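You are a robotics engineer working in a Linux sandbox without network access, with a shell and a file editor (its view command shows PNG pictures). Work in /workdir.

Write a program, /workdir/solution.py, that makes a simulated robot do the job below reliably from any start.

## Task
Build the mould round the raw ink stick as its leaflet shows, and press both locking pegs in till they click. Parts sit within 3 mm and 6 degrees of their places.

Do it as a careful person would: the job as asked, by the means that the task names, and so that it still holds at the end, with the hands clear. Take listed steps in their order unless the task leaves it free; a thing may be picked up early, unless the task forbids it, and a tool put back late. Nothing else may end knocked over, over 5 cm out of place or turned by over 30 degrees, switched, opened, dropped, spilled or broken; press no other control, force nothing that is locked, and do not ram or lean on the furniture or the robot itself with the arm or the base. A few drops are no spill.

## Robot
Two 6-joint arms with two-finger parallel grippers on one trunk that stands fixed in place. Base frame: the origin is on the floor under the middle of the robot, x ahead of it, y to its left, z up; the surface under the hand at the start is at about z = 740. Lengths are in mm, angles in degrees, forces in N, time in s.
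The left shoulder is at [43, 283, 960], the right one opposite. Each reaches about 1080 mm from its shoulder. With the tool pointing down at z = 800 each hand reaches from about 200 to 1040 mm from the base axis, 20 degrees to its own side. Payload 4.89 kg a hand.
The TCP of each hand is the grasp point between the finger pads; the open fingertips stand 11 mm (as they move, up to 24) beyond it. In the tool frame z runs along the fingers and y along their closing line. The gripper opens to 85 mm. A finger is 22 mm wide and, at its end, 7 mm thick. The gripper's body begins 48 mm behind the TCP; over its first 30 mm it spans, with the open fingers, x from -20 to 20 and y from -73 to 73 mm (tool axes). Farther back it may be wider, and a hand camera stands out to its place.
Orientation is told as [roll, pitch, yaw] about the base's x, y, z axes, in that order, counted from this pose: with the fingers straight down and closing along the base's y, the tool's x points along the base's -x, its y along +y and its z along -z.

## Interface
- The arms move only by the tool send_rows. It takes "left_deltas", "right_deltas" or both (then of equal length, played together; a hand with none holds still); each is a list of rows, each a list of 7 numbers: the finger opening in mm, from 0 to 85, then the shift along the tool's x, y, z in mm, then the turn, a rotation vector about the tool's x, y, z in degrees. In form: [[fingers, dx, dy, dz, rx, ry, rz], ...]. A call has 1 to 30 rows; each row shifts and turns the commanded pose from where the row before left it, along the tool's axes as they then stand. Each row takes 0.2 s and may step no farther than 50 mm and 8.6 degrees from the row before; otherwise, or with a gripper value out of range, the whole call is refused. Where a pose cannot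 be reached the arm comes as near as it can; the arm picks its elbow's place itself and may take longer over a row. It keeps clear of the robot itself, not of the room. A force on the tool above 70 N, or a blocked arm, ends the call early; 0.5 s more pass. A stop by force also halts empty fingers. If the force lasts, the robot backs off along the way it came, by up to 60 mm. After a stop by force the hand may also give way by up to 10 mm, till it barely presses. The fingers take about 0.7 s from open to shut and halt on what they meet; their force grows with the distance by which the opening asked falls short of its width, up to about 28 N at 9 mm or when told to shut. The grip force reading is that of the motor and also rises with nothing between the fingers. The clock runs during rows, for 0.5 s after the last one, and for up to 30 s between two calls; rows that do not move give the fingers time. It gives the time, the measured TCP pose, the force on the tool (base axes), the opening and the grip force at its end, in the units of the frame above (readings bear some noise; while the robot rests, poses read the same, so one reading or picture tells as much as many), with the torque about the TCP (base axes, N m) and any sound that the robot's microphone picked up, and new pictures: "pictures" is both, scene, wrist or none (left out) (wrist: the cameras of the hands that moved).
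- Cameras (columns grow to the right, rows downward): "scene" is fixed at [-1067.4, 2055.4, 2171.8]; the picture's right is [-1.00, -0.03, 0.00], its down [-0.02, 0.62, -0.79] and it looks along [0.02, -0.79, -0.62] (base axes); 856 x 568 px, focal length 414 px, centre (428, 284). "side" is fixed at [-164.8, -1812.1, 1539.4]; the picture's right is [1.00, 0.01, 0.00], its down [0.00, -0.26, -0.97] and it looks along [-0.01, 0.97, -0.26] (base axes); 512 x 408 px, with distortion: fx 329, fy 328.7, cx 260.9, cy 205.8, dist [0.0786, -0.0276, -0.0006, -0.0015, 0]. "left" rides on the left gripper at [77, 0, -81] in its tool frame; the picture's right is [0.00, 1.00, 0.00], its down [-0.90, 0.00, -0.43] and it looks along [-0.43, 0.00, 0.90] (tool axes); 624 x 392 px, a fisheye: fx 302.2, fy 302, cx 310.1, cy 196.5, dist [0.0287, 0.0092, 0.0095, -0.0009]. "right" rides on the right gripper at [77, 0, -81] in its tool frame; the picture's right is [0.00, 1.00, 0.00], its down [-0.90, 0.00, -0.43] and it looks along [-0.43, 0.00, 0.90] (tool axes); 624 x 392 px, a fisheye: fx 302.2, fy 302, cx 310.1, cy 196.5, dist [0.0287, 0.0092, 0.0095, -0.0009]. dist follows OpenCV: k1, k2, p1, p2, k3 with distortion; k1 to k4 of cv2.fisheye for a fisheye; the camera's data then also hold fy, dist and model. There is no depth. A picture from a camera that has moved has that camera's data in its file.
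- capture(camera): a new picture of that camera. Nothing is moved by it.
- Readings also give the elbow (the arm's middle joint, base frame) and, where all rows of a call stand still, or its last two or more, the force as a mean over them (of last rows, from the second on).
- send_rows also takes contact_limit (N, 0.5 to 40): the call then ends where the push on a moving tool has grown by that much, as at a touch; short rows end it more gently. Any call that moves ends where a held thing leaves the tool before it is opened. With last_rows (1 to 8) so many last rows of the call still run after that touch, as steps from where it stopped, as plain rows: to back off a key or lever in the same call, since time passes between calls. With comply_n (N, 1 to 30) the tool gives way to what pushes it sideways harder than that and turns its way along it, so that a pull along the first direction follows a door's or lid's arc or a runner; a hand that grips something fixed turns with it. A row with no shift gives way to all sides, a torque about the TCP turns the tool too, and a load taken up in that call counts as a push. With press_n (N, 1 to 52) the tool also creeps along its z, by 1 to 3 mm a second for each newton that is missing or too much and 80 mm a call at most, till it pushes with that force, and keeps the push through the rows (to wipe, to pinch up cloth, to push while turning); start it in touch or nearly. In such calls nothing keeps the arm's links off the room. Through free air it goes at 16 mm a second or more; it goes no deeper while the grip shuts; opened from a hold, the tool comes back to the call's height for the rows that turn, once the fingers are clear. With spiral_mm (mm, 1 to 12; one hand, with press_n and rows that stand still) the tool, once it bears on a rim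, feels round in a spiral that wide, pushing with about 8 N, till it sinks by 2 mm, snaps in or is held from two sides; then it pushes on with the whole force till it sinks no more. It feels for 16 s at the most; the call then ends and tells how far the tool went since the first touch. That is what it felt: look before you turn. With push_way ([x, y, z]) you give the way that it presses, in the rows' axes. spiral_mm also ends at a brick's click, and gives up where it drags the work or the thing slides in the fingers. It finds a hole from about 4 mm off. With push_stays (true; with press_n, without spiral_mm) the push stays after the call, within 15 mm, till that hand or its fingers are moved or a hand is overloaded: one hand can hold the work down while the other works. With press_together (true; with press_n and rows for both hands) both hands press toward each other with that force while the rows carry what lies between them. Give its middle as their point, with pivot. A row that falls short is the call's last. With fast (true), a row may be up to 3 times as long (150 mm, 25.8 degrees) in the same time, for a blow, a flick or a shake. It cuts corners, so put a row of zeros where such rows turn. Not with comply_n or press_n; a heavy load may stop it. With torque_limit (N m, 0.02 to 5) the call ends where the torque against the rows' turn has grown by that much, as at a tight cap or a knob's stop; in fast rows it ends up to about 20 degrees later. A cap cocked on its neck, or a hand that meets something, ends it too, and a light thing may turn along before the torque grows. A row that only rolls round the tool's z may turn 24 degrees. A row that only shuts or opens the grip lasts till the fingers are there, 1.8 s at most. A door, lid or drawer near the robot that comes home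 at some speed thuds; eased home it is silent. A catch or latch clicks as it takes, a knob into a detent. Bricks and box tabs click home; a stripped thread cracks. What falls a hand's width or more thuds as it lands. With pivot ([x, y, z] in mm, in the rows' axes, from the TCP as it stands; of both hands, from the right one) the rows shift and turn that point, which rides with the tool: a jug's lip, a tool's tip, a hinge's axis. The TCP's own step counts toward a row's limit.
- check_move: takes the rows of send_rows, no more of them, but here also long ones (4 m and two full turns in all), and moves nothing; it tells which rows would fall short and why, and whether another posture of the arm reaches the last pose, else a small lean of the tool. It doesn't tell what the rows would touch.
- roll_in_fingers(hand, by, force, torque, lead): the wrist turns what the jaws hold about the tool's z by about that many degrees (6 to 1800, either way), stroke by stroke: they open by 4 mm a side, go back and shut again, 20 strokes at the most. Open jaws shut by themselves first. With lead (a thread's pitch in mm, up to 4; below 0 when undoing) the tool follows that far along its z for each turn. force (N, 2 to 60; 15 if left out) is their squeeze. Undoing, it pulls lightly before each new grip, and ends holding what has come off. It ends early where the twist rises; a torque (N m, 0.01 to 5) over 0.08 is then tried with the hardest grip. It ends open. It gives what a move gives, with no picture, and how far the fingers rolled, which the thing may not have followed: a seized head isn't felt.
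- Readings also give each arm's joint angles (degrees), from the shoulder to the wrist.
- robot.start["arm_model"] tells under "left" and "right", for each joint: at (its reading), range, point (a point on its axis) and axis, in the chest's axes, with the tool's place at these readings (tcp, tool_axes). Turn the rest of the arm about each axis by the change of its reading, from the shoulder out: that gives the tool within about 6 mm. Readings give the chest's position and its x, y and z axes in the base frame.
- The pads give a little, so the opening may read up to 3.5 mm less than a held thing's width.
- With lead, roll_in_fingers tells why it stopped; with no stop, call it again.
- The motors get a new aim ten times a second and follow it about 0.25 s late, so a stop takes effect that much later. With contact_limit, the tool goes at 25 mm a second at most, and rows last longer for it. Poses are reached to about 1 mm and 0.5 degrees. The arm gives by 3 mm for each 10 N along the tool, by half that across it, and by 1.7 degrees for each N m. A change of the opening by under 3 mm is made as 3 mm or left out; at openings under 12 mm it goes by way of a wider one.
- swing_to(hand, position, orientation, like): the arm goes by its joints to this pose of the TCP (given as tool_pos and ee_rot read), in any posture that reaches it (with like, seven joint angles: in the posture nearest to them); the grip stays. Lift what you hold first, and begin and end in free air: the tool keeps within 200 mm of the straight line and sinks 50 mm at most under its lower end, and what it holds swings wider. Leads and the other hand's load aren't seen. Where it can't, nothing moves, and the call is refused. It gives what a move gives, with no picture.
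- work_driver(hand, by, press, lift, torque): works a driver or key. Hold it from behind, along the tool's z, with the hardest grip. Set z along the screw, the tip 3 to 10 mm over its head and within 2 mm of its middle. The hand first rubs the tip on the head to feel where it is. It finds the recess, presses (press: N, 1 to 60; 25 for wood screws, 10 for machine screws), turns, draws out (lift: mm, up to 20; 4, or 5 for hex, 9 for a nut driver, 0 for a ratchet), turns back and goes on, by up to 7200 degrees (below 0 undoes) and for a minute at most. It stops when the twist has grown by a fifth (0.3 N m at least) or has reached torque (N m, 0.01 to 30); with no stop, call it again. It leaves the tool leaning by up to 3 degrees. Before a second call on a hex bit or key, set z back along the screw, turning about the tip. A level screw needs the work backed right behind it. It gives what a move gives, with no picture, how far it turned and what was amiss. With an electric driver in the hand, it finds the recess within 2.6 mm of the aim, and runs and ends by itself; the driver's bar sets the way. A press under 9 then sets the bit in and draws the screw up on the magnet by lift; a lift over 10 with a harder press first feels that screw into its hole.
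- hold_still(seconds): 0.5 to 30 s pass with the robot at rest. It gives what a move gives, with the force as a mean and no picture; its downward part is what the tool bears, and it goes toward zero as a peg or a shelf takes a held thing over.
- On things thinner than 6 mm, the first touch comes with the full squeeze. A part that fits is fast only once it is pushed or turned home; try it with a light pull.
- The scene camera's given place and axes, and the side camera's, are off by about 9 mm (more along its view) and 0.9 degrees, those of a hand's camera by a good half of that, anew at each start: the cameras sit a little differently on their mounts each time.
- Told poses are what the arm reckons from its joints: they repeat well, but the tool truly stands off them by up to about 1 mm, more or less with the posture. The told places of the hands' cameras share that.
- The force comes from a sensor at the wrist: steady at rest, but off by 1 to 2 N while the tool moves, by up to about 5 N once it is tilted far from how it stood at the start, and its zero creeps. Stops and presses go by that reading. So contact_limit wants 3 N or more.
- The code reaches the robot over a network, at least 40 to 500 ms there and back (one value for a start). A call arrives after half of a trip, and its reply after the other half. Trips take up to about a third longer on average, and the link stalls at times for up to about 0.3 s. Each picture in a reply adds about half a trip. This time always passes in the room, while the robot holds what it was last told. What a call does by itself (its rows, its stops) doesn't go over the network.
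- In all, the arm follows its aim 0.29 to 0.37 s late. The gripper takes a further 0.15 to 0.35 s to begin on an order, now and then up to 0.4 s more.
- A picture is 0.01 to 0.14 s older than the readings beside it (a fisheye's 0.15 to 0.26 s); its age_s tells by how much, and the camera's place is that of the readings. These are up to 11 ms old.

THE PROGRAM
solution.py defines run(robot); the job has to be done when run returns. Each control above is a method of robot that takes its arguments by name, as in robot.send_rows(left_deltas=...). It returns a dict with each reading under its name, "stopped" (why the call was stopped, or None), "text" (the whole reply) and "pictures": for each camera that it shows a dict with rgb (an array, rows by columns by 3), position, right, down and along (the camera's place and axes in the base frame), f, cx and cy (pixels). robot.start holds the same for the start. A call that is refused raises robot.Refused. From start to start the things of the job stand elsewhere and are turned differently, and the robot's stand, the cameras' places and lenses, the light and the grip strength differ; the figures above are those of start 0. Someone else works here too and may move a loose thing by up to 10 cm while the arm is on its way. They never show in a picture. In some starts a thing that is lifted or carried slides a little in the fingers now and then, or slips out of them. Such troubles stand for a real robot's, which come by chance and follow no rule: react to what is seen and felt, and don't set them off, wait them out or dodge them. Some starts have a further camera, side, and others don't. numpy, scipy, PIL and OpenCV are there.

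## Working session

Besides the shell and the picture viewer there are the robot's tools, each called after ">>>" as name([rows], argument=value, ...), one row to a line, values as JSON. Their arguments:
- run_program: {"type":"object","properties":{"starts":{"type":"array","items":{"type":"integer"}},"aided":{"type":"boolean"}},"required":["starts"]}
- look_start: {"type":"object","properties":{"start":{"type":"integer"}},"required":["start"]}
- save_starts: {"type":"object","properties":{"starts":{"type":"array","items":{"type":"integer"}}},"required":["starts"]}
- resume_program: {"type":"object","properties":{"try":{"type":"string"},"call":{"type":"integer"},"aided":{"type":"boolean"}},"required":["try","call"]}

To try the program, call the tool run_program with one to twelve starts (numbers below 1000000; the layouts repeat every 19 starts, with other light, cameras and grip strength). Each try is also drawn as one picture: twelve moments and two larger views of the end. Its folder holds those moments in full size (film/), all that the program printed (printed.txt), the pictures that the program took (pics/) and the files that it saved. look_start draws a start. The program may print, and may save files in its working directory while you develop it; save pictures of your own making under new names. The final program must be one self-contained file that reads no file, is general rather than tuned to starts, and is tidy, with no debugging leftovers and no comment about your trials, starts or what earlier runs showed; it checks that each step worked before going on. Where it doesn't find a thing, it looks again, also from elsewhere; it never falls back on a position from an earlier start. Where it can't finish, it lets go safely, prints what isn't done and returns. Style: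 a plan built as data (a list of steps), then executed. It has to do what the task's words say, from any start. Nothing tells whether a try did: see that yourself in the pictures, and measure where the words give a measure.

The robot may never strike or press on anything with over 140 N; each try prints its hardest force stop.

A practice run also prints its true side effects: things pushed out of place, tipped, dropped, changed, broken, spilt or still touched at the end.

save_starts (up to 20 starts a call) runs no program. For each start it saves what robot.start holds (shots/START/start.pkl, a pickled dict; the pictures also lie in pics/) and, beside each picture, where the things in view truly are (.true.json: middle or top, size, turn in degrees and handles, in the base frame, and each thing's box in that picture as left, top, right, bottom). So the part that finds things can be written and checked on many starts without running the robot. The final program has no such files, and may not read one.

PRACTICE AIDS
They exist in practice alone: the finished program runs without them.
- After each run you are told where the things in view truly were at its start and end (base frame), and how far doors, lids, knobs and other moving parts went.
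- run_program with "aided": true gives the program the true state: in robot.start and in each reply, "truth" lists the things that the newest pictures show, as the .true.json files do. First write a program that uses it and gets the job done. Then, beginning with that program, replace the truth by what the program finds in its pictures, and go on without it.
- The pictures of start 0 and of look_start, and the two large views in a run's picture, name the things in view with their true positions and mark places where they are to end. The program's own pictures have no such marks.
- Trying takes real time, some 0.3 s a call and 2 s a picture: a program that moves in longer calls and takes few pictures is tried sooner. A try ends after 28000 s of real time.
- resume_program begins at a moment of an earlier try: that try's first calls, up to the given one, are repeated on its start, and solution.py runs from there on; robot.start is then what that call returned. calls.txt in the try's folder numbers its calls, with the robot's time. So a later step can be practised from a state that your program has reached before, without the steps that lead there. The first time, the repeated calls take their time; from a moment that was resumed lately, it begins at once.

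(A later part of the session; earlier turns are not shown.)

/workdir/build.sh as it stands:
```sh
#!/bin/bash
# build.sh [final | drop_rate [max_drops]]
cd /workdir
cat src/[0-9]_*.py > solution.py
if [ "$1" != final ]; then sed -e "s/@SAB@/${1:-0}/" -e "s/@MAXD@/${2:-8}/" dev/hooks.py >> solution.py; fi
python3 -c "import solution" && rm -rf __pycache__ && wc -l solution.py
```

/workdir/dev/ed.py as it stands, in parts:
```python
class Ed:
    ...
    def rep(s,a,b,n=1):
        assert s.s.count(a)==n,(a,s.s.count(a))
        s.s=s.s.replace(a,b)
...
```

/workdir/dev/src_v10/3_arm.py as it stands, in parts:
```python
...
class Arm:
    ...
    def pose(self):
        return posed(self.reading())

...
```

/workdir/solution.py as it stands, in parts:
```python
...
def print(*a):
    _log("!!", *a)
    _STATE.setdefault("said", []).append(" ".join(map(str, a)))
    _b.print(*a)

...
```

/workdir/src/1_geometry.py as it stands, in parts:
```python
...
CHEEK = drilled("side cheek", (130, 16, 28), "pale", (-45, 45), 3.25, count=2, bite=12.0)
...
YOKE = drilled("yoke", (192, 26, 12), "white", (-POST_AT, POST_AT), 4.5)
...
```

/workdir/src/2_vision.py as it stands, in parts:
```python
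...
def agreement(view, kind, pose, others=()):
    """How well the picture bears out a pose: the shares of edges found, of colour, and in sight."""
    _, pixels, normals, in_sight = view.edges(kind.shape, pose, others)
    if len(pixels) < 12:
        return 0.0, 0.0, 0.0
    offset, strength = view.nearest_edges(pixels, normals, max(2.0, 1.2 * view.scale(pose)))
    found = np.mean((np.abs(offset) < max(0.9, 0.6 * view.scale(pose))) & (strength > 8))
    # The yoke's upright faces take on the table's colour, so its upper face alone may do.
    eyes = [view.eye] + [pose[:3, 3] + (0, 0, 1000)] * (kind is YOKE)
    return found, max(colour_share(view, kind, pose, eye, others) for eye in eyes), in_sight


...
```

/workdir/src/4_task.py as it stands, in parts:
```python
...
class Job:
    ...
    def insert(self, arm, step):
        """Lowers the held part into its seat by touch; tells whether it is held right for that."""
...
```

```bash
cd /workdir && sed -n 361,700p src/4_task.py; cat dev/t_605.py; cat dev/t_loc2.py; cat dev/t_loc3.py
```

```text
                if grasp not in rooms:
                    rooms[grasp] = self.grasp_room(thing, grasp)[0]
                if rooms[grasp] is None:
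                    continue
                cost = (grasp.cost - 3 * rooms[grasp] + leaning_cost(hand) + self.trespass(hand, grasp.width)
                        + 15 * sum(apart(hand, other) < 5 and askew(hand, other) < 20 for other in self.failed_grasps))
                for arm in self.arms:
                    ease = self.ease(arm, hand, carried(hand))
                    if ease > EASY:
                        choices.append((cost - min(ease, 40) / 5 - 2 * (arm is self.arm), arm, grasp))
            dead_ends = []
            for _, arm, grasp in sorted(choices, key=lambda choice: choice[0]):
                if not moves:
                    if self.seating(arm, step, inv(grasp.pose), arm.base) is not None:
                        return arm, grasp
                elif not any(arm is tried and askew(grasp.pose, pose) < 5 for tried, pose in dead_ends):
                    if any(self.placings(arm, thing.kind, grasp.pose, grasp.width, moves - 1)):
                        return arm, grasp
                    dead_ends.append((arm, grasp.pose))
        return None

    def pick(self, step):
        """Takes up a part for this step, after a fresh look from above; returns the arm that holds it."""
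        things, looked = self.find(step.kind), None
        for _ in range(6):
            for thing in things:
                if choice := self.choose_grasp(thing, step):
                    break
            else:
                self.target = things[0]
                raise Setback(f"the fingers cannot get round the {step.kind.name}")
            arm, grasp = choice
            if thing in self.fallen or (looked and thing.is_at(looked) and arm is self.arm):
                self.take(arm, thing, grasp)
                return arm
            self.take_stock(arm, self.look_from(arm, carried(thing.pose @ grasp.pose)))
            things, looked = self.find(step.kind, near=thing.pose), thing
        raise Setback(f"the {step.kind.name} was not found where it had been seen")

    def take(self, arm, thing, grasp):
        """Comes down on a part with a last close look, lifts it, and looks at how it sits in the fingers."""
        kind, hand = thing.kind, thing.pose @ grasp.pose
        seen_from_all_sides = thing in self.fallen or any(map(thing.is_at, self.troublesome))
        way, least = way_out(hand), 0.35 if seen_from_all_sides else SEEN
        arm.asked = self.grasp_room(thing, grasp)[1]
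        self.use(arm)
        self.target = thing
        self.failed_grasps.append(hand)
        self.travel(arm, moved(hand, 30 * way))
        view, others = arm.look(), self.things(arm, without=thing)
        seen = measure(view, kind, thing.pose, others, (3, 3, 0.3, 0.1, 0.1, 4))
        if (seen.score < least or apart(seen.pose, thing.pose) > 4
                or kind is DIE and is_turned_over([view], seen, others)):
            raise Setback(f"the {kind.name} does not lie as it did")
        arm.move(moved(seen.pose @ grasp.pose, 22 * way))
        if arm.feel([-22 * way], limit=7, step=2):
            raise Setback(f"the fingers met something at the {kind.name}")
        arm.grip(SHUT)
        if not -4.5 < arm.opening - grasp.width < 1.5:
            raise Setback(f"the fingers missed the {kind.name}")
        self.failed_grasps.pop()
        self.forget(thing)
        self.target = None
        offset = (inv(arm.pose) @ seen.pose)[:3, 3] - inv(grasp.pose)[:3, 3]
        arm.held, arm.span = Thing(kind, moved(inv(grasp.pose), offset * (1, 0, 1))), arm.opening
        self.bare |= cv2.dilate(footprint(apply(thing.pose, kind.shape.corners)), np.ones((21, 21), np.uint8))
        arm.move(moved(posed(arm.aim), 20 * way), step=6)
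        self.measure_held(arm, arm.look())

    def drag(self, thing):
        """Draws a part into the open, under the shut fingertips; tells whether there was a way to."""
        others = self.things(self.arm, without=thing)
        body, top = apply(raised(thing.pose, 2), thing.kind.shape.points), apply(thing.pose, thing.kind.bulk)
        while thing.distance([top])[0] < 0:
            top[2] += 1
        choices = []
        for heading in range(0, 360, 30):
            way = apply(frame(rpy=(0, 0, heading)), (35, 0, 0))
            rooms = np.array([np.min([other.distance(body + share * way) for other in others], axis=0)
                              for share in (0, 0.2, 0.5, 1)])
            if rooms.min() < min(0, rooms[0].min() - 1) or on_grid(self.outside, body + way).max() > 80:
                continue
            for pitch, yaw, aside in itertools.product((0, -20, 20), range(0, 360, 45), (0, -5, 5)):
                hand = frame(top, (0, pitch, yaw)) @ frame((aside, 0, tip_length(SHUT)))
                skin = apply(hand, gripper_skin(SHUT))
                if not (pitch and aside) and clearance(others, np.vstack([skin, skin + way / 2, skin + way])) > 2:
                    merit = rooms[-1].clip(max=40).mean() - abs(pitch) / 10 - abs(aside)
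                    choices += [(merit, (arm, hand, way)) for arm in self.arms
                                if self.ease(arm, hand, moved(hand, way), carried(hand)) > EASY]
        if thing.score < SEEN or not choices:
            return False
        arm, hand, way = best(choices)
        self.use(arm)
        arm.asked, self.target = SHUT, thing
        self.travel(arm, raised(hand, 25))
        if arm.feel([(0, 0, -31)], limit=4):
            arm.feel([(0, 0, -2.5), way - (0, 0, 2.5)], limit=20, step=2)
        return True

    def clear_round(self, thing):
        """Lays a part that hems this one in elsewhere; tells whether there was one to take."""
        for other in sorted(self.fallen + self.loose, key=thing.gap):
            if other is not thing and other.kind is not HOLDER and thing.gap(other) < 25:
                if choice := self.choose_grasp(other, self.next_step(other.kind)):
                    self.take(choice[0], other, choice[1])
                    self.set_down(self.arm)
                    self.target = thing
                    return True
        return False

    def let_go(self, arm):
        """Opens the fingers a little and draws them up, clear of what they held."""
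        thing = arm.load if arm.held and not arm.has_lost_hold else self.target
        arm.held = None
        if arm.asked == SHUT:
            arm.grip(min(OPEN, max(arm.opening, 0) + 8))
        height = max(CARRY - 25, thing.top + 40 if thing else 0) - arm.aim[2]
        if height > 0:
            arm.lift(height)

    def free_table(self, arm):
        """A map of the distance to the nearest thing, known or not, and to the border of the job's area."""
        free = cv2.morphologyEx(self.bare, cv2.MORPH_CLOSE, np.ones((5, 5), np.uint8)) & (self.outside < 25)
        for thing in self.things(arm):
            free &= 1 - footprint(apply(thing.pose, thing.kind.shape.corners))
        return cv2.distanceTransform(np.pad(free, 1), cv2.DIST_L2, 3)[1:-1, 1:-1] * GRID

    def placings(self, arm, kind, grasp, span, most=3):
        """Free places for a part that is held like this, the best first, with no more than most regrasps left.

        Each is the part as it will lie, the hand's pose, and the regrasps left.
        """
        free, skin, things = self.free_table(arm), gripper_skin(min(OPEN, span + 8)), self.things(arm)
        spots = table_grid(TABLE)[::15, ::15].reshape(-1, 3)
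        spots = spots[on_grid(free, spots) > 25]
        merits = np.minimum(on_grid(free, spots), 110) - 0.2 * norm(spots - apply(arm.base, (0, 160, 0)), axis=1)
        places = [frame(spot, (0, 0, yaw)) for spot in spots[np.argsort(-merits)] for yaw in range(0, 360, 30)]
        for (to_go, resting, holding), place in itertools.product(ways_to_lay(kind, grasp, span), places):
            if to_go > most:
                break
            pose, hand = place @ resting, place @ holding
            if (on_grid(free, apply(pose, kind.shape.points)).min() > 15 and not self.trespass(hand, span)
                    and clearance(things, apply(hand, skin), floor=0) > 8
                    and self.ease(arm, hand, carried(hand)) > 1.5 * EASY):
                yield Thing(kind, pose), hand, to_go

    def set_down(self, arm):
        """Lays the held part on a free spot of the table from where it gets to its seat soonest."""
        step, planned = self.next_step(arm.held.kind), arm.held.pose
        placings = list(itertools.islice(self.placings(arm, step.kind, inv(planned), arm.span), 30))
        if not placings:
            raise Impasse(f"there is no room to lay the {step.kind.name} down")
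        thing, hand, _ = next((way for way in placings if self.choose_grasp(way[0], step, way[2])), placings[0])
        self.travel(arm, raised(hand, 35))
        self.measure_held(arm, arm.look())
        arm.move(raised(hand @ planned @ inv(arm.held.pose), 20))
        arm.feel([(0, 0, -22)], limit=5)
        self.let_go(arm)
        self.note(thing)

    def line_up(self, arm, step, nudge):
        """Brings the held part over the way in by sight; returns the hand's pose for the seat, and the base."""
        base = arm.base
        for looks in range(4):
            hand = self.seating(arm, step, arm.held.pose, base)
            if hand is None:
                return None, base
            aside = nudge @ [np.cross(hand[:3, 1], (0, 0, 1)), hand[:3, 1]]
            entry = raised(moved(hand, base[:3, :3] @ step.way_in[0] + aside), -step.drop)
            if not looks:
                self.travel(arm, raised(entry, 16))
            elif apart(entry, arm.pose) < 0.9 and askew(entry, arm.pose) < 0.5:
                break
            else:
                arm.approach(entry)
            view = arm.look()
            self.measure_held(arm, view)
            base = self.measure_base(arm, view)
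        return hand, base

    def insert(self, arm, step):
        """Lowers the held part into its seat by touch; tells whether it is held right for that."""
        for nudge in NUDGES:
            hand, base = self.line_up(arm, step, np.multiply(nudge, step.nudge))
            if hand is None:
                return False
            way = np.array([*step.way_in[1:], (0, 0, step.drop - 1.5)]) - step.way_in[0]
            arm.feel(way @ base[:3, :3].T, limit=10)
            if arm.pose[2, 3] - hand[2, 3] < (step.way_in[-1][2] - step.drop) / 4:
                return True
            arm.lift(step.way_in[0][2] + 5)
        raise Setback(f"the {step.kind.name} does not go in")

    # ------------------------------------------------------------ the plan's actions

    def survey(self, _):
        """Finds the base and the leaflets, calibrates both cameras, and takes stock of the parts."""
        views = {arm: [self.look_over(arm, *place) for place in SURVEY] for arm in self.arms}
        every_view = sum(views.values(), [])
        base = max(map(sight_base, every_view), key=lambda thing: thing.score)
        for arm, place in itertools.product(self.arms, SEARCH):
            if base.score < 0.5:
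                base = sight_base(self.look_over(arm, *place))
        if base.score < 0.5:
            raise Impasse("the mould's base was not found")
        self.leaflets = spot_leaflets(every_view, base.pose)
        for arm in reversed(self.arms):
            self.calibrate_camera(arm, np.r_[base.pose[:2, 3], TABLE + 35])
            for view in views[arm]:
                view.remount(arm.mount)
        self.leaflets = spot_leaflets(every_view, self.arm.base)
        for arm in self.arms:
            for view in views[arm]:
                self.take_stock(arm, view)
        corners = [apply(thing.pose, thing.kind.shape.corners) for thing in self.loose + self.mould(self.arm.base)]
        self.outside = cv2.distanceTransform(1 - footprint(np.vstack(corners)), cv2.DIST_L2, 3) * GRID

    def fit(self, step):
        """Brings a part to its seat, by way of the table where it has to be taken anew."""
        thing = next((thing for thing in self.find(step.kind) if sits(step, thing.pose, self.arm.base)), None)
        if thing:
            self.forget(thing)
        else:
            for _ in range(4):
                if self.insert(self.pick(step), step):
                    break
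                self.set_down(self.arm)
            else:
                raise Setback(f"the {step.kind.name} was not taken the right way")
            self.let_go(self.arm)
        arm, seat = self.arm, raised(seat_poses(step, np.eye(4))[0], step.drop * (step.kind is PEG))
        view = arm.look()
        base = self.measure_base(arm, view)
        seen = measure(view, step.kind, base @ seat, self.mould(base), (1, 1, 2, 1, 1, 2), (2, 1, 0.5, 0.5))
        self.seated[step] = Thing(step.kind, seat)
        if seen.score < GLIMPSED or not sits(step, seen.pose, base):
            self.review(self.look_round(arm.base[:3, 3]))
        if step not in self.seated:
            raise Setback(f"the {step.kind.name} did not stay in its seat")

    def press(self, step):
        """Pushes a peg home with the shut fingertips, and checks the click and the depth."""
        top = np.add(step.seat, (0, 0, PEG.size[0] / 2 + tip_length(SHUT)))
        ways = [(arm, arm.base @ frame(top, (0, 0, yaw))) for arm in self.arms for yaw in (-90, 0, 180)]
        arm, hand = best((min(self.ease(arm, hand, carried(hand)), EASY) + 0.1 * (arm is self.arm), (arm, hand))
                         for arm, hand in ways)
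        self.use(arm)
        arm.asked = SHUT
        self.travel(arm, raised(hand, 24))
        for _ in range(2):
            arm.feel([(0, 0, -26)], limit=4)
            arm.feel([(0, 0, -27)], limit=38, step=0.9)
            height, clicked = arm.pose[2, 3] - hand[2, 3], "snap" in arm.heard or "click" in arm.heard
            arm.move(raised(hand, 24), step=8)
            if clicked:
                break
        if not -3 < height < (3 if clicked else 1):
            raise Setback("the peg did not go home")
        for fitted, part in self.seated.items():
            if fitted.seat == step.seat:
                part.pose = seat_poses(fitted, np.eye(4))[0]

    def inspect(self, _):
        self.review(self.look_round(self.arm.base[:3, 3]))
        if len(self.seated) < sum(step.action == "fit" for step in PLAN):
            raise Setback("a part has left its seat")

    # ------------------------------------------------------------ after a setback, and at the end

    def recover(self, step):
        """Frees the hand and looks at how things lie there; a part that gave trouble twice is given room."""
        arm = self.arm
        if step.kind is None:
            return
        lost = arm.load if arm.held else self.target or Thing(step.kind, arm.pose)
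        self.missing.append(lost)
        if arm.held and not arm.has_lost_hold:
            self.set_down(arm)
        else:
            self.let_go(arm)
        self.target = None
        self.hunt(lost)
        self.troublesome.append(lost)
        for thing in self.fallen + self.loose:
            if sum(map(thing.is_at, self.troublesome)) > 1 and (self.clear_round(thing) or self.drag(thing)):
                self.troublesome = []
                self.recover(step)
                break

    def withdraw(self):
        """Lays down what is still held, if need be where it is, and takes the hand out of the way."""
        arm, mishaps = self.arm, suppress(Setback, self.arm.robot.Refused)
        with mishaps:
            if arm.held and not arm.has_lost_hold:
                self.set_down(arm)
        with mishaps:
            if arm.held and not arm.has_lost_hold:
                arm.feel([(0, 0, TABLE - arm.aim[2])], limit=5, step=3)
        with mishaps:
            self.let_go(arm)
        with mishaps:
            self.park(arm)


def execute(job, refused):
    """Works through the plan; after a setback it recovers and goes on with the first step not done."""
    patience, step, set_back = dict.fromkeys(PLAN, PATIENCE), None, False
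    while to_do := [step for step in PLAN if step not in job.done]:
        step = step if set_back else to_do[0]
        if patience[step] <= 0:
            break
        try:
            if set_back:
                job.recover(step)
            else:
                getattr(job, step.action)(step)
                job.done.add(step)
            set_back = False
        except (Setback, refused) as setback:
            print(f"{step.name}: {setback}")
            patience[step] -= PATIENCE // 3 if isinstance(setback, Impasse) else 1
            set_back = True


def run(robot):
    job = Job(robot)
    try:
        execute(job, robot.Refused)
    finally:
        job.withdraw()
    if left_over := [step.name for step in PLAN if step not in job.done]:
        print("Not done:", "; ".join(left_over))
import sys; sys.path.insert(0,'/workdir/dev')
from t_loc import *
f=glob.glob('/workdir/runs/054_start605/loc073_sid*')[0]
views,kind,centre,others,d=case(f); base=views[0].meta['base']; seat=base@S.frame((0,-20.9,14))
for name,p in(('seat',seat),('wrong',d['found'][1])):
    t=S.measure_freely(views,kind,p,others,(1.5,.8,.5),(.3,.3,.3,.2,.2,.3))
    print(name,round(t.score,2),S.spelled(t.pose).round(1),[np.round(S.agreement(v,kind,t.pose,others),2).tolist() for v in views])
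ims=[]
for v in views:
    im=draw(v,[(S.Thing(kind,seat),(0,255,0)),(S.Thing(kind,d['found'][1]),(0,0,255))],k=2,mask=False); c=v.project(seat[:3,3])*2
    ims.append(cv2.warpAffine(im,np.array([[1,0,210-c[0]],[0,1,190-c[1]]]),(420,380)))
ims.append(ims[0]*0); cv2.imwrite('view/v.png',np.vstack([np.hstack(ims[:3]),np.hstack(ims[3:])]))
"""t_loc2.py SRC part/of OUT [kind]: locate on the logged cases that have the truth"""
import sys,time,types,glob,pickle,os; sys.path.insert(0,'/workdir/dev')
import vw, numpy as np
m=types.ModuleType('sol2'); sys.modules['sol2']=m
for f in sorted(glob.glob(f'/workdir/{sys.argv[1]}/[0-9]_*.py')): exec(compile(open(f).read(),f,'exec'),m.__dict__)
S=vw.S=m; KINDS={k.name:k for k in S.LOOSE_KINDS+(S.BASE,S.PINS,S.LEAFLET)}
part,of=map(int,sys.argv[2].split('/')); out={}
fs=sorted(glob.glob('/workdir/runs/*/loc*.pkl')); fs=[f for f in fs if len(sys.argv)<5 or sys.argv[4] in os.path.basename(f)]
for f in fs[part::of]:
    d=pickle.load(open(f,'rb')); run=f.split('/')[-2]; kind=KINDS[d['kind']]
    metas=[pickle.load(open(f'/workdir/runs/{run}/v{n:03d}.pkl','rb')) for n in d['views']]
    others=[S.Thing(KINDS[n],p) for n,p in d['others']]; w=kind.name.split()
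    tr={(tuple(t['centre']),t['yaw'],t['tilt']) for mm in metas for t in (mm['truth'] or []) if w[0] in t['name'] and w[-1] in t['name']}
    tr=[x for x in tr if not any(o.kind is kind and np.linalg.norm(o.pose[:3,3]-x[0])<5 for o in others)]
    if not any(mm['truth'] for mm in metas): continue
    views=[vw.get(run,n) for n in d['views']]; base=metas[0]['base']
    seats=[S.raised(S.seat_poses(s,base)[0],s.drop*(kind is S.PEG)) for s in S.PLAN if s.kind is kind and s.action=='fit']
    seats=[p for p in seats if not any(o.kind is kind and S.apart(o.pose,p)<15 for o in others)]
    t=time.time(); r=S.locate(views,kind,d['centre'],others,seats)
    near=min(tr,key=lambda x:np.linalg.norm(r.pose[:3,3]-x[0]),default=None)
    out[f[14:]]=dict(score=r.score,pose=S.spelled(r.pose),tilt=S.tilt(r.pose),true=near,err=None if near is None else np.linalg.norm(r.pose[:3,3]-near[0]),
        off=None if near is None else np.linalg.norm(d['centre'][:2]-near[0][:2]),t=time.time()-t)
    pickle.dump(out,open(sys.argv[3],'wb'))
import sys,pickle,glob,numpy as np
def rd(p):
    o={}
    for f in glob.glob(p): o.update(pickle.load(open(f,'rb')))
    return o
A,B=rd(sys.argv[1]),rd(sys.argv[2]); import collections; c=collections.Counter()
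def verdict(r):
    if r['score']<=0.4: return 'none' if r['off'] is None or r['off']>130 else 'MISS'
    return 'ok' if r['err'] is not None and r['err']<3.5 else 'WRONG'
for k in sorted(A):
    if k not in B: continue
    a,b=verdict(A[k]),verdict(B[k]); c[a,b]+=1
    if a!=b or b in('MISS','WRONG') and len(sys.argv)>3: print(k,a,'%.2f'%A[k]['score'],'->',b,'%.2f'%B[k]['score'],B[k]['pose'].round().tolist(),B[k]['true'])
print(dict(c),'time',np.mean([A[k]['t'] for k in A]).round(1),np.mean([B[k]['t'] for k in B]).round(1))
```

```bash
cd /workdir && cp -r src /tmp/src_before_cheek && python3 - <<'E'
import sys; sys.path.insert(0,'dev')
from ed import Ed
with Ed('src/2_vision.py') as rep:
    rep("""    # The yoke's upright faces take on the table's colour, so its upper face alone may do.
    eyes = [view.eye] + [pose[:3, 3] + (0, 0, 1000)] * (kind is YOKE)
""","""    # The upright faces of light parts take on the colours around them, so the upper face alone may do.
    eyes = [view.eye] + [pose[:3, 3] + (0, 0, 1000)] * (kind in (YOKE, CHEEK))
""")
E
./build.sh 0 && python3 dev/t_605.py; nproc; ls runs/*/loc*_sid*.pkl | wc -l; timeout 550 python3 dev/t_loc2.py src 0/1 /tmp/c_new.pkl sid; python3 dev/t_loc3.py /tmp/a_new.pkl /tmp/c_new.pkl all
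```

```text
1911 solution.py
seat 0.93 [ 718.1 -100.   773.6    0.    -0.    90. ] [[0.76, 0.78, 0.64], [0.97, 0.8, 0.6], [0.99, 0.89, 0.61], [1.0, 0.99, 0.49], [0.95, 0.79, 0.89]]
wrong 0.77 [ 7.229e+02 -9.940e+01  7.777e+02  2.340e+01  4.000e-01 -8.980e+01] [[0.76, 0.77, 0.93], [0.71, 0.81, 0.61], [0.82, 0.62, 0.74], [0.86, 0.68, 0.55], [0.73, 0.78, 0.91]]
2
62
{('ok', 'ok'): 14} time 3.3 6.4
```

```bash
cd /workdir && ./build.sh final && python3 dev/unused.py; awk 'length>120' solution.py; cp -r src dev/src_v11; cp solution.py dev/final_v11.py; md5sum solution.py; grep -n "open(\|pickle\|truth\|imwrite\|np.save" solution.py; python3 -c "print([ (s, s%19) for s in range(91001,91020)])"
```

```text
1738 solution.py
unused def run
1c9391e5305fe4136441b8b55ee1db23  solution.py
[(91001, 10), (91002, 11), (91003, 12), (91004, 13), (91005, 14), (91006, 15), (91007, 16), (91008, 17), (91009, 18), (91010, 0), (91011, 1), (91012, 2), (91013, 3), (91014, 4), (91015, 5), (91016, 6), (91017, 7), (91018, 8), (91019, 9)]
```

>>> run_program(starts=[91001,91002,91003,91004,91005,91006,91007,91008,91009,91010])

```text
start 91001: the program ran to its end; ended at 763 s after 267 calls; force stops 0; side effects: none; picture: runs/055_start91001/film.png
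truly, at the start (base frame, mm): carved die middle [669.0, 306.0, 746.0], turned -65.0 degrees; end block middle [613.0, 188.0, 754.0], turned 26.0 degrees; side cheek middle [549.0, -241.0, 754.0], turned -81.0 degrees; end block middle [701.0, 200.0, 754.0], turned -3.0 degrees; side cheek middle [759.0, -230.0, 754.0], turned -18.0 degrees; raw ink stick middle [576.0, 24.0, 746.0], turned -133.0 degrees; red pressing block middle [766.0, 314.0, 749.0], turned 38.0 degrees; mould yoke middle [658.0, 50.0, 746.0], turned -93.0 degrees; blue locking peg middle [790.0, -303.0, 749.0], turned -94.0 degrees; blue locking peg middle [610.0, -340.0, 749.0], turned -171.0 degrees; peg holder middle [617.0, -248.0, 756.0], turned -90.0 degrees; brass brush cap middle [670.0, 435.0, 761.0], turned -90.0 degrees; pocket brush middle [589.0, 485.0, 752.0], turned 0.0 degrees; cork stopper middle [747.0, 437.0, 751.0], turned -90.0 degrees; brush rest middle [590.0, 500.0, 746.0], turned -90.0 degrees; white mixing dish middle [670.0, 512.0, 749.0], turned -90.0 degrees
truly, at the end (base frame, mm): carved die middle [747.0, -50.0, 766.0], turned 90.0 degrees; end block middle [747.0, 3.0, 774.0], turned -90.0 degrees; side cheek middle [768.0, -50.0, 774.0], turned -90.0 degrees; end block middle [747.0, -103.0, 774.0], turned 0.0 degrees; side cheek middle [726.0, -50.0, 774.0], turned 90.0 degrees; raw ink stick middle [748.0, -49.0, 778.0], turned 90.0 degrees; red pressing block middle [748.0, -51.0, 793.0], turned 90.0 degrees; mould yoke middle [747.0, -49.0, 809.0], turned -90.0 degrees; blue locking peg middle [747.0, 33.0, 811.0], turned 169.0 degrees; blue locking peg middle [747.0, -133.0, 811.0], turned -180.0 degrees; pocket brush middle [589.0, 485.0, 752.0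], turned 0.0 degrees; brush rest middle [590.0, 500.0, 746.0], turned -90.0 degrees; brass brush cap middle [670.0, 435.0, 761.0], turned -90.0 degrees; white mixing dish middle [670.0, 512.0, 749.0], turned -90.0 degrees; blue-bound cane middle [575.0, -755.0, 755.0], turned -179.0 degrees; white-bound cane middle [621.0, -755.0, 755.0], turned -179.0 degrees

start 91002: the program ran to its end; ended at 811 s after 284 calls; force stops 0; side effects: none; picture: runs/055_start91002/film.png
truly, at the start (base frame, mm): carved die middle [576.0, 133.0, 746.0], turned -23.0 degrees; end block middle [622.0, -7.0, 754.0], turned 125.0 degrees; side cheek middle [591.0, -335.0, 754.0], turned -171.0 degrees; end block middle [671.0, 117.0, 754.0], turned -94.0 degrees; side cheek middle [806.0, -222.0, 754.0], turned -28.0 degrees; raw ink stick middle [503.0, -118.0, 746.0], turned -94.0 degrees; red pressing block middle [528.0, 36.0, 749.0], turned -87.0 degrees; mould yoke middle [572.0, -50.0, 746.0], turned -90.0 degrees; blue locking peg middle [841.0, -329.0, 749.0], turned -47.0 degrees; blue locking peg middle [627.0, -76.0, 749.0], turned 140.0 degrees; peg holder middle [567.0, -248.0, 756.0], turned -90.0 degrees; brass brush cap middle [620.0, 435.0, 761.0], turned -90.0 degrees; mould leaflet middle [885.0, 43.0, 873.0], turned -91.0 degrees; cork stopper middle [697.0, 437.0, 751.0], turned -90.0 degrees
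truly, at the end (base frame, mm): carved die middle [697.0, -50.0, 766.0], turned -90.0 degrees; end block middle [697.0, 3.0, 774.0], turned 180.0 degrees; side cheek middle [676.0, -49.0, 774.0], turned 90.0 degrees; end block middle [697.0, -103.0, 774.0], turned -180.0 degrees; side cheek middle [718.0, -49.0, 774.0], turned -90.0 degrees; raw ink stick middle [697.0, -49.0, 778.0], turned -90.0 degrees; red pressing block middle [697.0, -49.0, 793.0], turned -90.0 degrees; mould yoke middle [697.0, -49.0, 809.0], turned -90.0 degrees; blue locking peg middle [697.0, 33.0, 811.0], turned 168.0 degrees; blue locking peg middle [697.0, -133.0, 811.0], turned 147.0 degrees; pocket brush middle [539.0, 485.0, 752.0], turned 0.0 degrees; brush rest middle [540.0, 500.0, 746.0], turned -90.0 degrees; brass brush cap middle [620.0, 435.0, 761.0], turned -90.0 degrees; white mixing dish middle [620.0, 512.0, 749.0], turned -90.0 degrees; blue-bound cane middle [525.0, -755.0, 755.0], turned -179.0 degrees; white-bound cane middle [571.0, -755.0, 755.0], turned -179.0 degrees
set the first end block: the end block slipped from the fingers

start 91003: the program ran to its end; ended at 789 s after 277 calls; force stops 0; side effects: none; picture: runs/055_start91003/film.png
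truly, at the start (base frame, mm): carved die middle [616.0, -134.0, 746.0], turned -119.0 degrees; end block middle [717.0, 128.0, 754.0], turned 1.0 degrees; side cheek middle [488.0, -250.0, 754.0], turned -87.0 degrees; end block middle [644.0, 104.0, 754.0], turned 27.0 degrees; side cheek middle [676.0, -276.0, 754.0], turned 60.0 degrees; raw ink stick middle [578.0, 245.0, 746.0], turned 43.0 degrees; red pressing block middle [726.0, 176.0, 749.0], turned 179.0 degrees; mould yoke middle [506.0, -39.0, 746.0], turned -67.0 degrees; blue locking peg middle [582.0, -335.0, 749.0], turned 177.0 degrees; blue locking peg middle [763.0, -13.0, 749.0], turned 133.0 degrees; peg holder middle [567.0, -248.0, 756.0], turned -90.0 degrees; mould leaflet middle [903.0, -50.0, 873.0], turned -90.0 degrees
truly, at the end (base frame, mm): carved die middle [697.0, -49.0, 766.0], turned -90.0 degrees; end block middle [697.0, -103.0, 774.0], turned 0.0 degrees; side cheek middle [718.0, -50.0, 774.0], turned -90.0 degrees; end block middle [697.0, 3.0, 774.0], turned 180.0 degrees; side cheek middle [676.0, -50.0, 774.0], turned 90.0 degrees; red pressing block middle [698.0, -49.0, 793.0], turned 90.0 degrees; mould yoke middle [697.0, -50.0, 809.0], turned -90.0 degrees; blue locking peg middle [697.0, -133.0, 811.0], turned -167.0 degrees; blue locking peg middle [697.0, 33.0, 811.0], turned 149.0 degrees; pocket brush middle [539.0, 485.0, 752.0], turned 0.0 degrees; brush rest middle [540.0, 500.0, 746.0], turned -90.0 degrees; brass brush cap middle [620.0, 435.0, 761.0], turned -90.0 degrees; white mixing dish middle [620.0, 512.0, 749.0], turned -90.0 degrees; blue-bound cane middle [525.0, -755.0, 755.0], turned -179.0 degrees; white-bound cane middle [571.0,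 -755.0, 755.0], turned -179.0 degrees; teal water pot middle [697.0, 515.0, 761.0], turned -90.0 degrees

start 91004: the program ran to its end; ended at 744 s after 262 calls; force stops 0; side effects: none; picture: runs/055_start91004/film.png
truly, at the start (base frame, mm): carved die middle [579.0, 384.0, 746.0], turned -30.0 degrees; end block middle [506.0, 110.0, 754.0], turned 165.0 degrees; side cheek middle [590.0, 76.0, 754.0], turned -105.0 degrees; end block middle [824.0, 373.0, 754.0], turned -62.0 degrees; side cheek middle [793.0, -193.0, 754.0], turned -168.0 degrees; raw ink stick middle [767.0, 236.0, 746.0], turned -109.0 degrees; red pressing block middle [499.0, 54.0, 749.0], turned -8.0 degrees; mould yoke middle [621.0, 241.0, 746.0], turned -3.0 degrees; blue locking peg middle [588.0, 186.0, 750.0], turned 155.0 degrees; blue locking peg middle [494.0, -39.0, 749.0], turned 89.0 degrees; peg holder middle [567.0, -148.0, 756.0], turned -90.0 degrees
truly, at the end (base frame, mm): carved die middle [697.0, 50.0, 766.0], turned 90.0 degrees; end block middle [697.0, -3.0, 774.0], turned -90.0 degrees; side cheek middle [676.0, 50.0, 774.0], turned -90.0 degrees; end block middle [697.0, 103.0, 774.0], turned 90.0 degrees; side cheek middle [718.0, 50.0, 774.0], turned 90.0 degrees; red pressing block middle [698.0, 50.0, 793.0], turned 90.0 degrees; mould yoke middle [697.0, 50.0, 809.0], turned -90.0 degrees; blue locking peg middle [697.0, -33.0, 811.0], turned -174.0 degrees; blue locking peg middle [697.0, 133.0, 811.0], turned 164.0 degrees; pocket brush middle [539.0, 585.0, 752.0], turned 0.0 degrees; brush rest middle [540.0, 600.0, 746.0], turned -90.0 degrees; blue-bound cane middle [525.0, -655.0, 755.0], turned -179.0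 degrees; white-bound cane middle [571.0, -655.0, 755.0], turned -179.0 degrees; cane rest middle [592.0, -655.0, 746.0], turned -90.0 degrees; white mixing dish middle [620.0, 612.0, 749.0], turned -90.0 degrees; red-bound cane middle [617.0, -655.0, 755.0], turned -179.0 degrees

start 91005: the program ran to its end; ended at 2289 s after 717 calls; force stops 0; side effects: mould peg on the floor; picture: runs/055_start91005/film.png
truly, at the start (base frame, mm): carved die middle [566.0, 314.0, 746.0], turned 49.0 degrees; end block middle [681.0, 257.0, 754.0], turned 15.0 degrees; side cheek middle [572.0, -2.0, 754.0], turned -87.0 degrees; end block middle [755.0, 219.0, 754.0], turned 140.0 degrees; side cheek middle [766.0, -38.0, 754.0], turned -92.0 degrees; raw ink stick middle [738.0, 329.0, 746.0], turned -110.0 degrees; red pressing block middle [506.0, 56.0, 749.0], turned 133.0 degrees; mould yoke middle [552.0, 150.0, 746.0], turned 13.0 degrees; blue locking peg middle [633.0, -223.0, 750.0], turned 166.0 degrees; blue locking peg middle [619.0, 37.0, 749.0], turned 108.0 degrees; peg holder middle [567.0, -148.0, 756.0], turned -90.0 degrees; brass brush cap middle [620.0, 535.0, 761.0], turned -90.0 degrees; cork stopper middle [697.0, 537.0, 751.0], turned -90.0 degrees; pocket brush middle [539.0, 585.0, 752.0], turned 0.0 degrees; brush rest middle [540.0, 600.0, 746.0], turned -90.0 degrees; white mixing dish middle [620.0, 612.0, 749.0], turned -90.0 degrees
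truly, at the end (base frame, mm): carved die middle [697.0, 50.0, 766.0], turned 90.0 degrees; end block middle [697.0, 103.0, 774.0], turned 180.0 degrees; side cheek middle [676.0, 50.0, 774.0], turned -90.0 degrees; end block middle [697.0, -3.0, 774.0], turned -90.0 degrees; side cheek middle [718.0, 50.0, 774.0], turned -90.0 degrees; red pressing block middle [697.0, 50.0, 793.0], turned 90.0 degrees; mould yoke middle [697.0, 50.0, 809.0], turned -90.0 degrees; blue locking peg middle [697.0, -33.0, 811.0], turned -154.0 degrees; pocket brush middle [539.0, 585.0, 752.0], turned 0.0 degrees; brush rest middle [540.0, 600.0, 746.0], turned -90.0 degrees; blue-bound cane middle [525.0, -655.0, 755.0], turned -179.0 degrees; brass brush cap middle [620.0, 535.0, 761.0], turned -90.0 degrees; white-bound cane middle [571.0, -655.0, 755.0], turned -179.0 degrees; cane rest middle [592.0, -655.0, 746.0], turned -90.0 degrees; white mixing dish middle [620.0, 612.0, 749.0], turned -90.0 degrees; red-bound cane middle [617.0, -655.0, 755.0], turned -179.0 degrees
lay the carved die on its pins: the carved die does not lie as it did
set the first side cheek: the side cheek slipped from the fingers
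stick the second peg in: the locking peg slipped from the fingers
stick the second peg in: the fingers cannot get round the locking peg
stick the second peg in: no locking peg was found
stick the second peg in: no locking peg was found
stick the second peg in: no locking peg was found
Not done: stick the second peg in; press the second peg home; check the finished mould

start 91006: the program ran to its end; ended at 815 s after 274 calls; force stops 0; side effects: none; picture: runs/055_start91006/film.png
truly, at the start (base frame, mm): carved die middle [568.0, 163.0, 746.0], turned -25.0 degrees; end block middle [585.0, 259.0, 754.0], turned -6.0 degrees; side cheek middle [621.0, -177.0, 754.0], turned -178.0 degrees; end block middle [573.0, 333.0, 754.0], turned -50.0 degrees; side cheek middle [722.0, -34.0, 754.0], turned 0.0 degrees; raw ink stick middle [600.0, 396.0, 746.0], turned -9.0 degrees; red pressing block middle [758.0, 345.0, 749.0], turned -43.0 degrees; mould yoke middle [671.0, 266.0, 746.0], turned -90.0 degrees; blue locking peg middle [676.0, 126.0, 749.0], turned -111.0 degrees; blue locking peg middle [594.0, 57.0, 749.0], turned 19.0 degrees; peg holder middle [617.0, -98.0, 756.0], turned -90.0 degrees; brass brush cap middle [670.0, 585.0, 761.0], turned -90.0 degrees; pocket brush middle [589.0, 635.0, 752.0], turned 0.0 degrees; brush rest middle [590.0, 650.0, 746.0], turned -90.0 degrees
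truly, at the end (base frame, mm): carved die middle [747.0, 100.0, 766.0], turned -90.0 degrees; end block middle [747.0, 153.0, 774.0], turned 0.0 degrees; side cheek middle [768.0, 100.0, 774.0], turned 90.0 degrees; end block middle [747.0, 47.0, 774.0], turned 90.0 degrees; side cheek middle [726.0, 100.0, 774.0], turned -90.0 degrees; red pressing block middle [747.0, 100.0, 793.0], turned -90.0 degrees; mould yoke middle [747.0, 100.0, 809.0], turned -90.0 degrees; blue locking peg middle [747.0, 17.0, 811.0], turned 169.0 degrees; blue locking peg middle [747.0, 183.0, 811.0], turned -161.0 degrees; blue-bound cane middle [575.0, -605.0, 755.0], turned -179.0 degrees; pocket brush middle [589.0, 635.0, 752.0], turned 0.0 degrees; white-bound cane middle [621.0, -605.0, 755.0], turned -179.0 degrees; brush rest middle [590.0, 650.0, 746.0], turned -90.0 degrees; cane rest middle [642.0, -605.0, 746.0], turned -90.0 degrees; brass brush cap middle [670.0, 585.0, 761.0], turned -90.0 degrees; red-bound cane middle [667.0, -605.0, 755.0], turned -179.0 degrees
set the second end block: the end block does not lie as it did

start 91007: the program ran to its end; ended at 797 s after 290 calls; force stops 0; side effects: none; picture: runs/055_start91007/film.png
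truly, at the start (base frame, mm): carved die middle [541.0, 204.0, 746.0], turned 120.0 degrees; end block middle [773.0, -150.0, 754.0], turned 24.0 degrees; side cheek middle [691.0, -267.0, 754.0], turned -174.0 degrees; end block middle [496.0, 112.0, 754.0], turned -171.0 degrees; side cheek middle [665.0, -386.0, 754.0], turned 31.0 degrees; raw ink stick middle [504.0, -180.0, 746.0], turned 111.0 degrees; red pressing block middle [729.0, 136.0, 749.0], turned -113.0 degrees; mould yoke middle [602.0, -86.0, 746.0], turned 70.0 degrees; blue locking peg middle [493.0, -32.0, 749.0], turned -169.0 degrees; blue locking peg middle [480.0, -321.0, 749.0], turned -123.0 degrees; peg holder middle [567.0, -298.0, 756.0], turned -90.0 degrees; brass brush cap middle [620.0, 385.0, 761.0], turned -90.0 degrees; mould leaflet middle [906.0, -126.0, 873.0], turned -91.0 degrees
truly, at the end (base frame, mm): carved die middle [697.0, -100.0, 766.0], turned 90.0 degrees; end block middle [697.0, -47.0, 774.0], turned -90.0 degrees; side cheek middle [718.0, -100.0, 774.0], turned 90.0 degrees; end block middle [697.0, -153.0, 774.0], turned -180.0 degrees; side cheek middle [676.0, -100.0, 774.0], turned 90.0 degrees; raw ink stick middle [698.0, -100.0, 778.0], turned -90.0 degrees; red pressing block middle [697.0, -101.0, 793.0], turned -90.0 degrees; mould yoke middle [697.0, -100.0, 809.0], turned 90.0 degrees; blue locking peg middle [697.0, -183.0, 811.0], turned 176.0 degrees; blue locking peg middle [697.0, -17.0, 811.0], turned -165.0 degrees; pocket brush middle [539.0, 435.0, 752.0], turned 0.0 degrees; brush rest middle [540.0, 450.0, 746.0], turned -90.0 degrees; white mixing dish middle [620.0, 462.0, 749.0], turned -90.0 degrees; brass brush cap middle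 [620.0, 385.0, 761.0], turned -90.0 degrees; peg holder middle [567.0, -298.0, 756.0], turned -90.0 degrees; paint block middle [662.0, 630.0, 753.0], turned -90.0 degrees
set the first end block: the end block slipped from the fingers

start 91008: the program ran to its end; ended at 853 s after 299 calls; force stops 0; side effects: none; picture: runs/055_start91008/film.png
truly, at the start (base frame, mm): carved die middle [932.0, 219.0, 746.0], turned -167.0 degrees; end block middle [662.0, 82.0, 754.0], turned 43.0 degrees; side cheek middle [870.0, -121.0, 754.0], turned 94.0 degrees; end block middle [593.0, 102.0, 754.0], turned 146.0 degrees; side cheek middle [820.0, -344.0, 754.0], turned 176.0 degrees; raw ink stick middle [674.0, 166.0, 746.0], turned 92.0 degrees; red pressing block middle [799.0, 141.0, 749.0], turned -121.0 degrees; mould yoke middle [645.0, -32.0, 746.0], turned -134.0 degrees; blue locking peg middle [856.0, -27.0, 749.0], turned -11.0 degrees; blue locking peg middle [812.0, -204.0, 749.0], turned -152.0 degrees; brass brush cap middle [720.0, 435.0, 761.0], turned -90.0 degrees; cork stopper middle [797.0, 437.0, 751.0], turned -90.0 degrees; pocket brush middle [639.0, 485.0, 752.0], turned 0.0 degrees; brush rest middle [640.0, 500.0, 746.0], turned -90.0 degrees; white mixing dish middle [720.0, 512.0, 749.0], turned -90.0 degrees; teal water pot middle [797.0, 515.0, 761.0], turned -90.0 degrees
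truly, at the end (base frame, mm): carved die middle [797.0, -50.0, 766.0], turned 90.0 degrees; end block middle [797.0, 3.0, 774.0], turned 180.0 degrees; side cheek middle [776.0, -50.0, 774.0], turned 90.0 degrees; end block middle [797.0, -103.0, 774.0], turned -90.0 degrees; side cheek middle [818.0, -50.0, 774.0], turned 90.0 degrees; raw ink stick middle [797.0, -49.0, 778.0], turned 90.0 degrees; red pressing block middle [798.0, -50.0, 793.0], turned 90.0 degrees; mould yoke middle [797.0, -51.0, 809.0], turned 90.0 degrees; blue locking peg middle [797.0, 33.0, 811.0], turned -170.0 degrees; blue locking peg middle [797.0, -133.0, 811.0], turned -164.0 degrees; brush rest middle [640.0, 500.0, 746.0], turned -90.0 degrees; blue-bound cane middle [625.0, -755.0, 755.0], turned -179.0 degrees; brass brush cap middle [720.0, 435.0, 761.0], turned -90.0 degrees; white mixing dish middle [720.0, 512.0, 749.0], turned -90.0 degrees; white-bound cane middle [671.0, -755.0, 755.0], turned -179.0 degrees
set the second end block: the end block does not lie as it did

start 91009: the program ran to its end; ended at 728 s after 259 calls; force stops 0; side effects: none; picture: runs/055_start91009/film.png
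truly, at the start (base frame, mm): carved die middle [622.0, 20.0, 746.0], turned 83.0 degrees; end block middle [780.0, 284.0, 754.0], turned 101.0 degrees; side cheek middle [798.0, -272.0, 754.0], turned -99.0 degrees; end block middle [771.0, 115.0, 754.0], turned 11.0 degrees; side cheek middle [651.0, -224.0, 754.0], turned 61.0 degrees; raw ink stick middle [603.0, 392.0, 746.0], turned 74.0 degrees; red pressing block middle [639.0, 293.0, 749.0], turned 18.0 degrees; mould yoke middle [554.0, 37.0, 746.0], turned 83.0 degrees; blue locking peg middle [485.0, -111.0, 750.0], turned -174.0 degrees; blue locking peg middle [715.0, -114.0, 749.0], turned 95.0 degrees; peg holder middle [567.0, -148.0, 756.0], turned -90.0 degrees; red-bound cane middle [617.0, -655.0, 755.0], turned -179.0 degrees; black-bound cane middle [663.0, -655.0, 755.0], turned -179.0 degrees; white-bound cane middle [571.0, -655.0, 755.0], turned -179.0 degrees; cane rest middle [592.0, -655.0, 746.0], turned -90.0 degrees; blue-bound cane middle [525.0, -655.0, 755.0], turned -179.0 degrees
truly, at the end (base frame, mm): carved die middle [697.0, 51.0, 766.0], turned 90.0 degrees; end block middle [697.0, 103.0, 774.0], turned -90.0 degrees; side cheek middle [676.0, 51.0, 774.0], turned -90.0 degrees; end block middle [697.0, -3.0, 774.0], turned -90.0 degrees; side cheek middle [718.0, 50.0, 774.0], turned 90.0 degrees; red pressing block middle [697.0, 50.0, 793.0], turned -90.0 degrees; mould yoke middle [697.0, 50.0, 809.0], turned 90.0 degrees; blue locking peg middle [697.0, -33.0, 811.0], turned 151.0 degrees; blue locking peg middle [697.0, 133.0, 811.0], turned -166.0 degrees; pocket brush middle [539.0, 585.0, 752.0], turned 0.0 degrees; brush rest middle [540.0, 600.0,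 746.0], turned -90.0 degrees; blue-bound cane middle [525.0, -655.0, 755.0], turned -179.0 degrees; brass brush cap middle [620.0, 535.0, 761.0], turned -90.0 degrees; white-bound cane middle [571.0, -655.0, 755.0], turned -179.0 degrees; cane rest middle [592.0, -655.0, 746.0], turned -90.0 degrees; white mixing dish middle [620.0, 612.0, 749.0], turned -90.0 degrees

start 91010: the program ran to its end; ended at 778 s after 268 calls; force stops 0; side effects: none; picture: runs/055_start91010/film.png
truly, at the start (base frame, mm): carved die middle [740.0, 258.0, 746.0], turned -124.0 degrees; end block middle [722.0, 367.0, 754.0], turned -42.0 degrees; side cheek middle [720.0, -196.0, 754.0], turned -179.0 degrees; end block middle [825.0, -39.0, 754.0], turned -19.0 degrees; side cheek middle [762.0, -116.0, 754.0], turned 157.0 degrees; raw ink stick middle [569.0, 162.0, 746.0], turned 92.0 degrees; red pressing block middle [596.0, 257.0, 749.0], turned -31.0 degrees; mould yoke middle [663.0, 83.0, 746.0], turned 105.0 degrees; blue locking peg middle [593.0, -236.0, 749.0], turned -179.0 degrees; blue locking peg middle [554.0, -26.0, 749.0], turned 117.0 degrees; peg holder middle [617.0, -148.0, 756.0], turned -90.0 degrees; brass brush cap middle [670.0, 535.0, 761.0], turned -90.0 degrees
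truly, at the end (base frame, mm): carved die middle [747.0, 50.0, 766.0], turned 90.0 degrees; end block middle [747.0, -3.0, 774.0], turned 90.0 degrees; side cheek middle [726.0, 50.0, 774.0], turned -90.0 degrees; end block middle [747.0, 102.0, 774.0], turned 90.0 degrees; side cheek middle [768.0, 50.0, 774.0], turned -90.0 degrees; raw ink stick middle [746.0, 50.0, 778.0], turned 90.0 degrees; red pressing block middle [748.0, 51.0, 793.0], turned 90.0 degrees; mould yoke middle [747.0, 51.0, 809.0], turned -90.0 degrees; blue locking peg middle [747.0, 133.0, 811.0], turned -154.0 degrees; pocket brush middle [589.0, 585.0, 752.0], turned 0.0 degrees; blue-bound cane middle [575.0, -655.0, 755.0], turned -179.0 degrees; brush rest middle [590.0, 600.0, 746.0], turned -90.0 degrees; white-bound cane middle [621.0, -655.0, 755.0], turned -179.0 degrees; brass brush cap middle [670.0, 535.0, 761.0], turned -90.0 degrees; cane rest middle [642.0, -655.0, 746.0], turned -90.0 degrees; white mixing dish middle [670.0, 612.0, 749.0], turned -90.0 degrees
```

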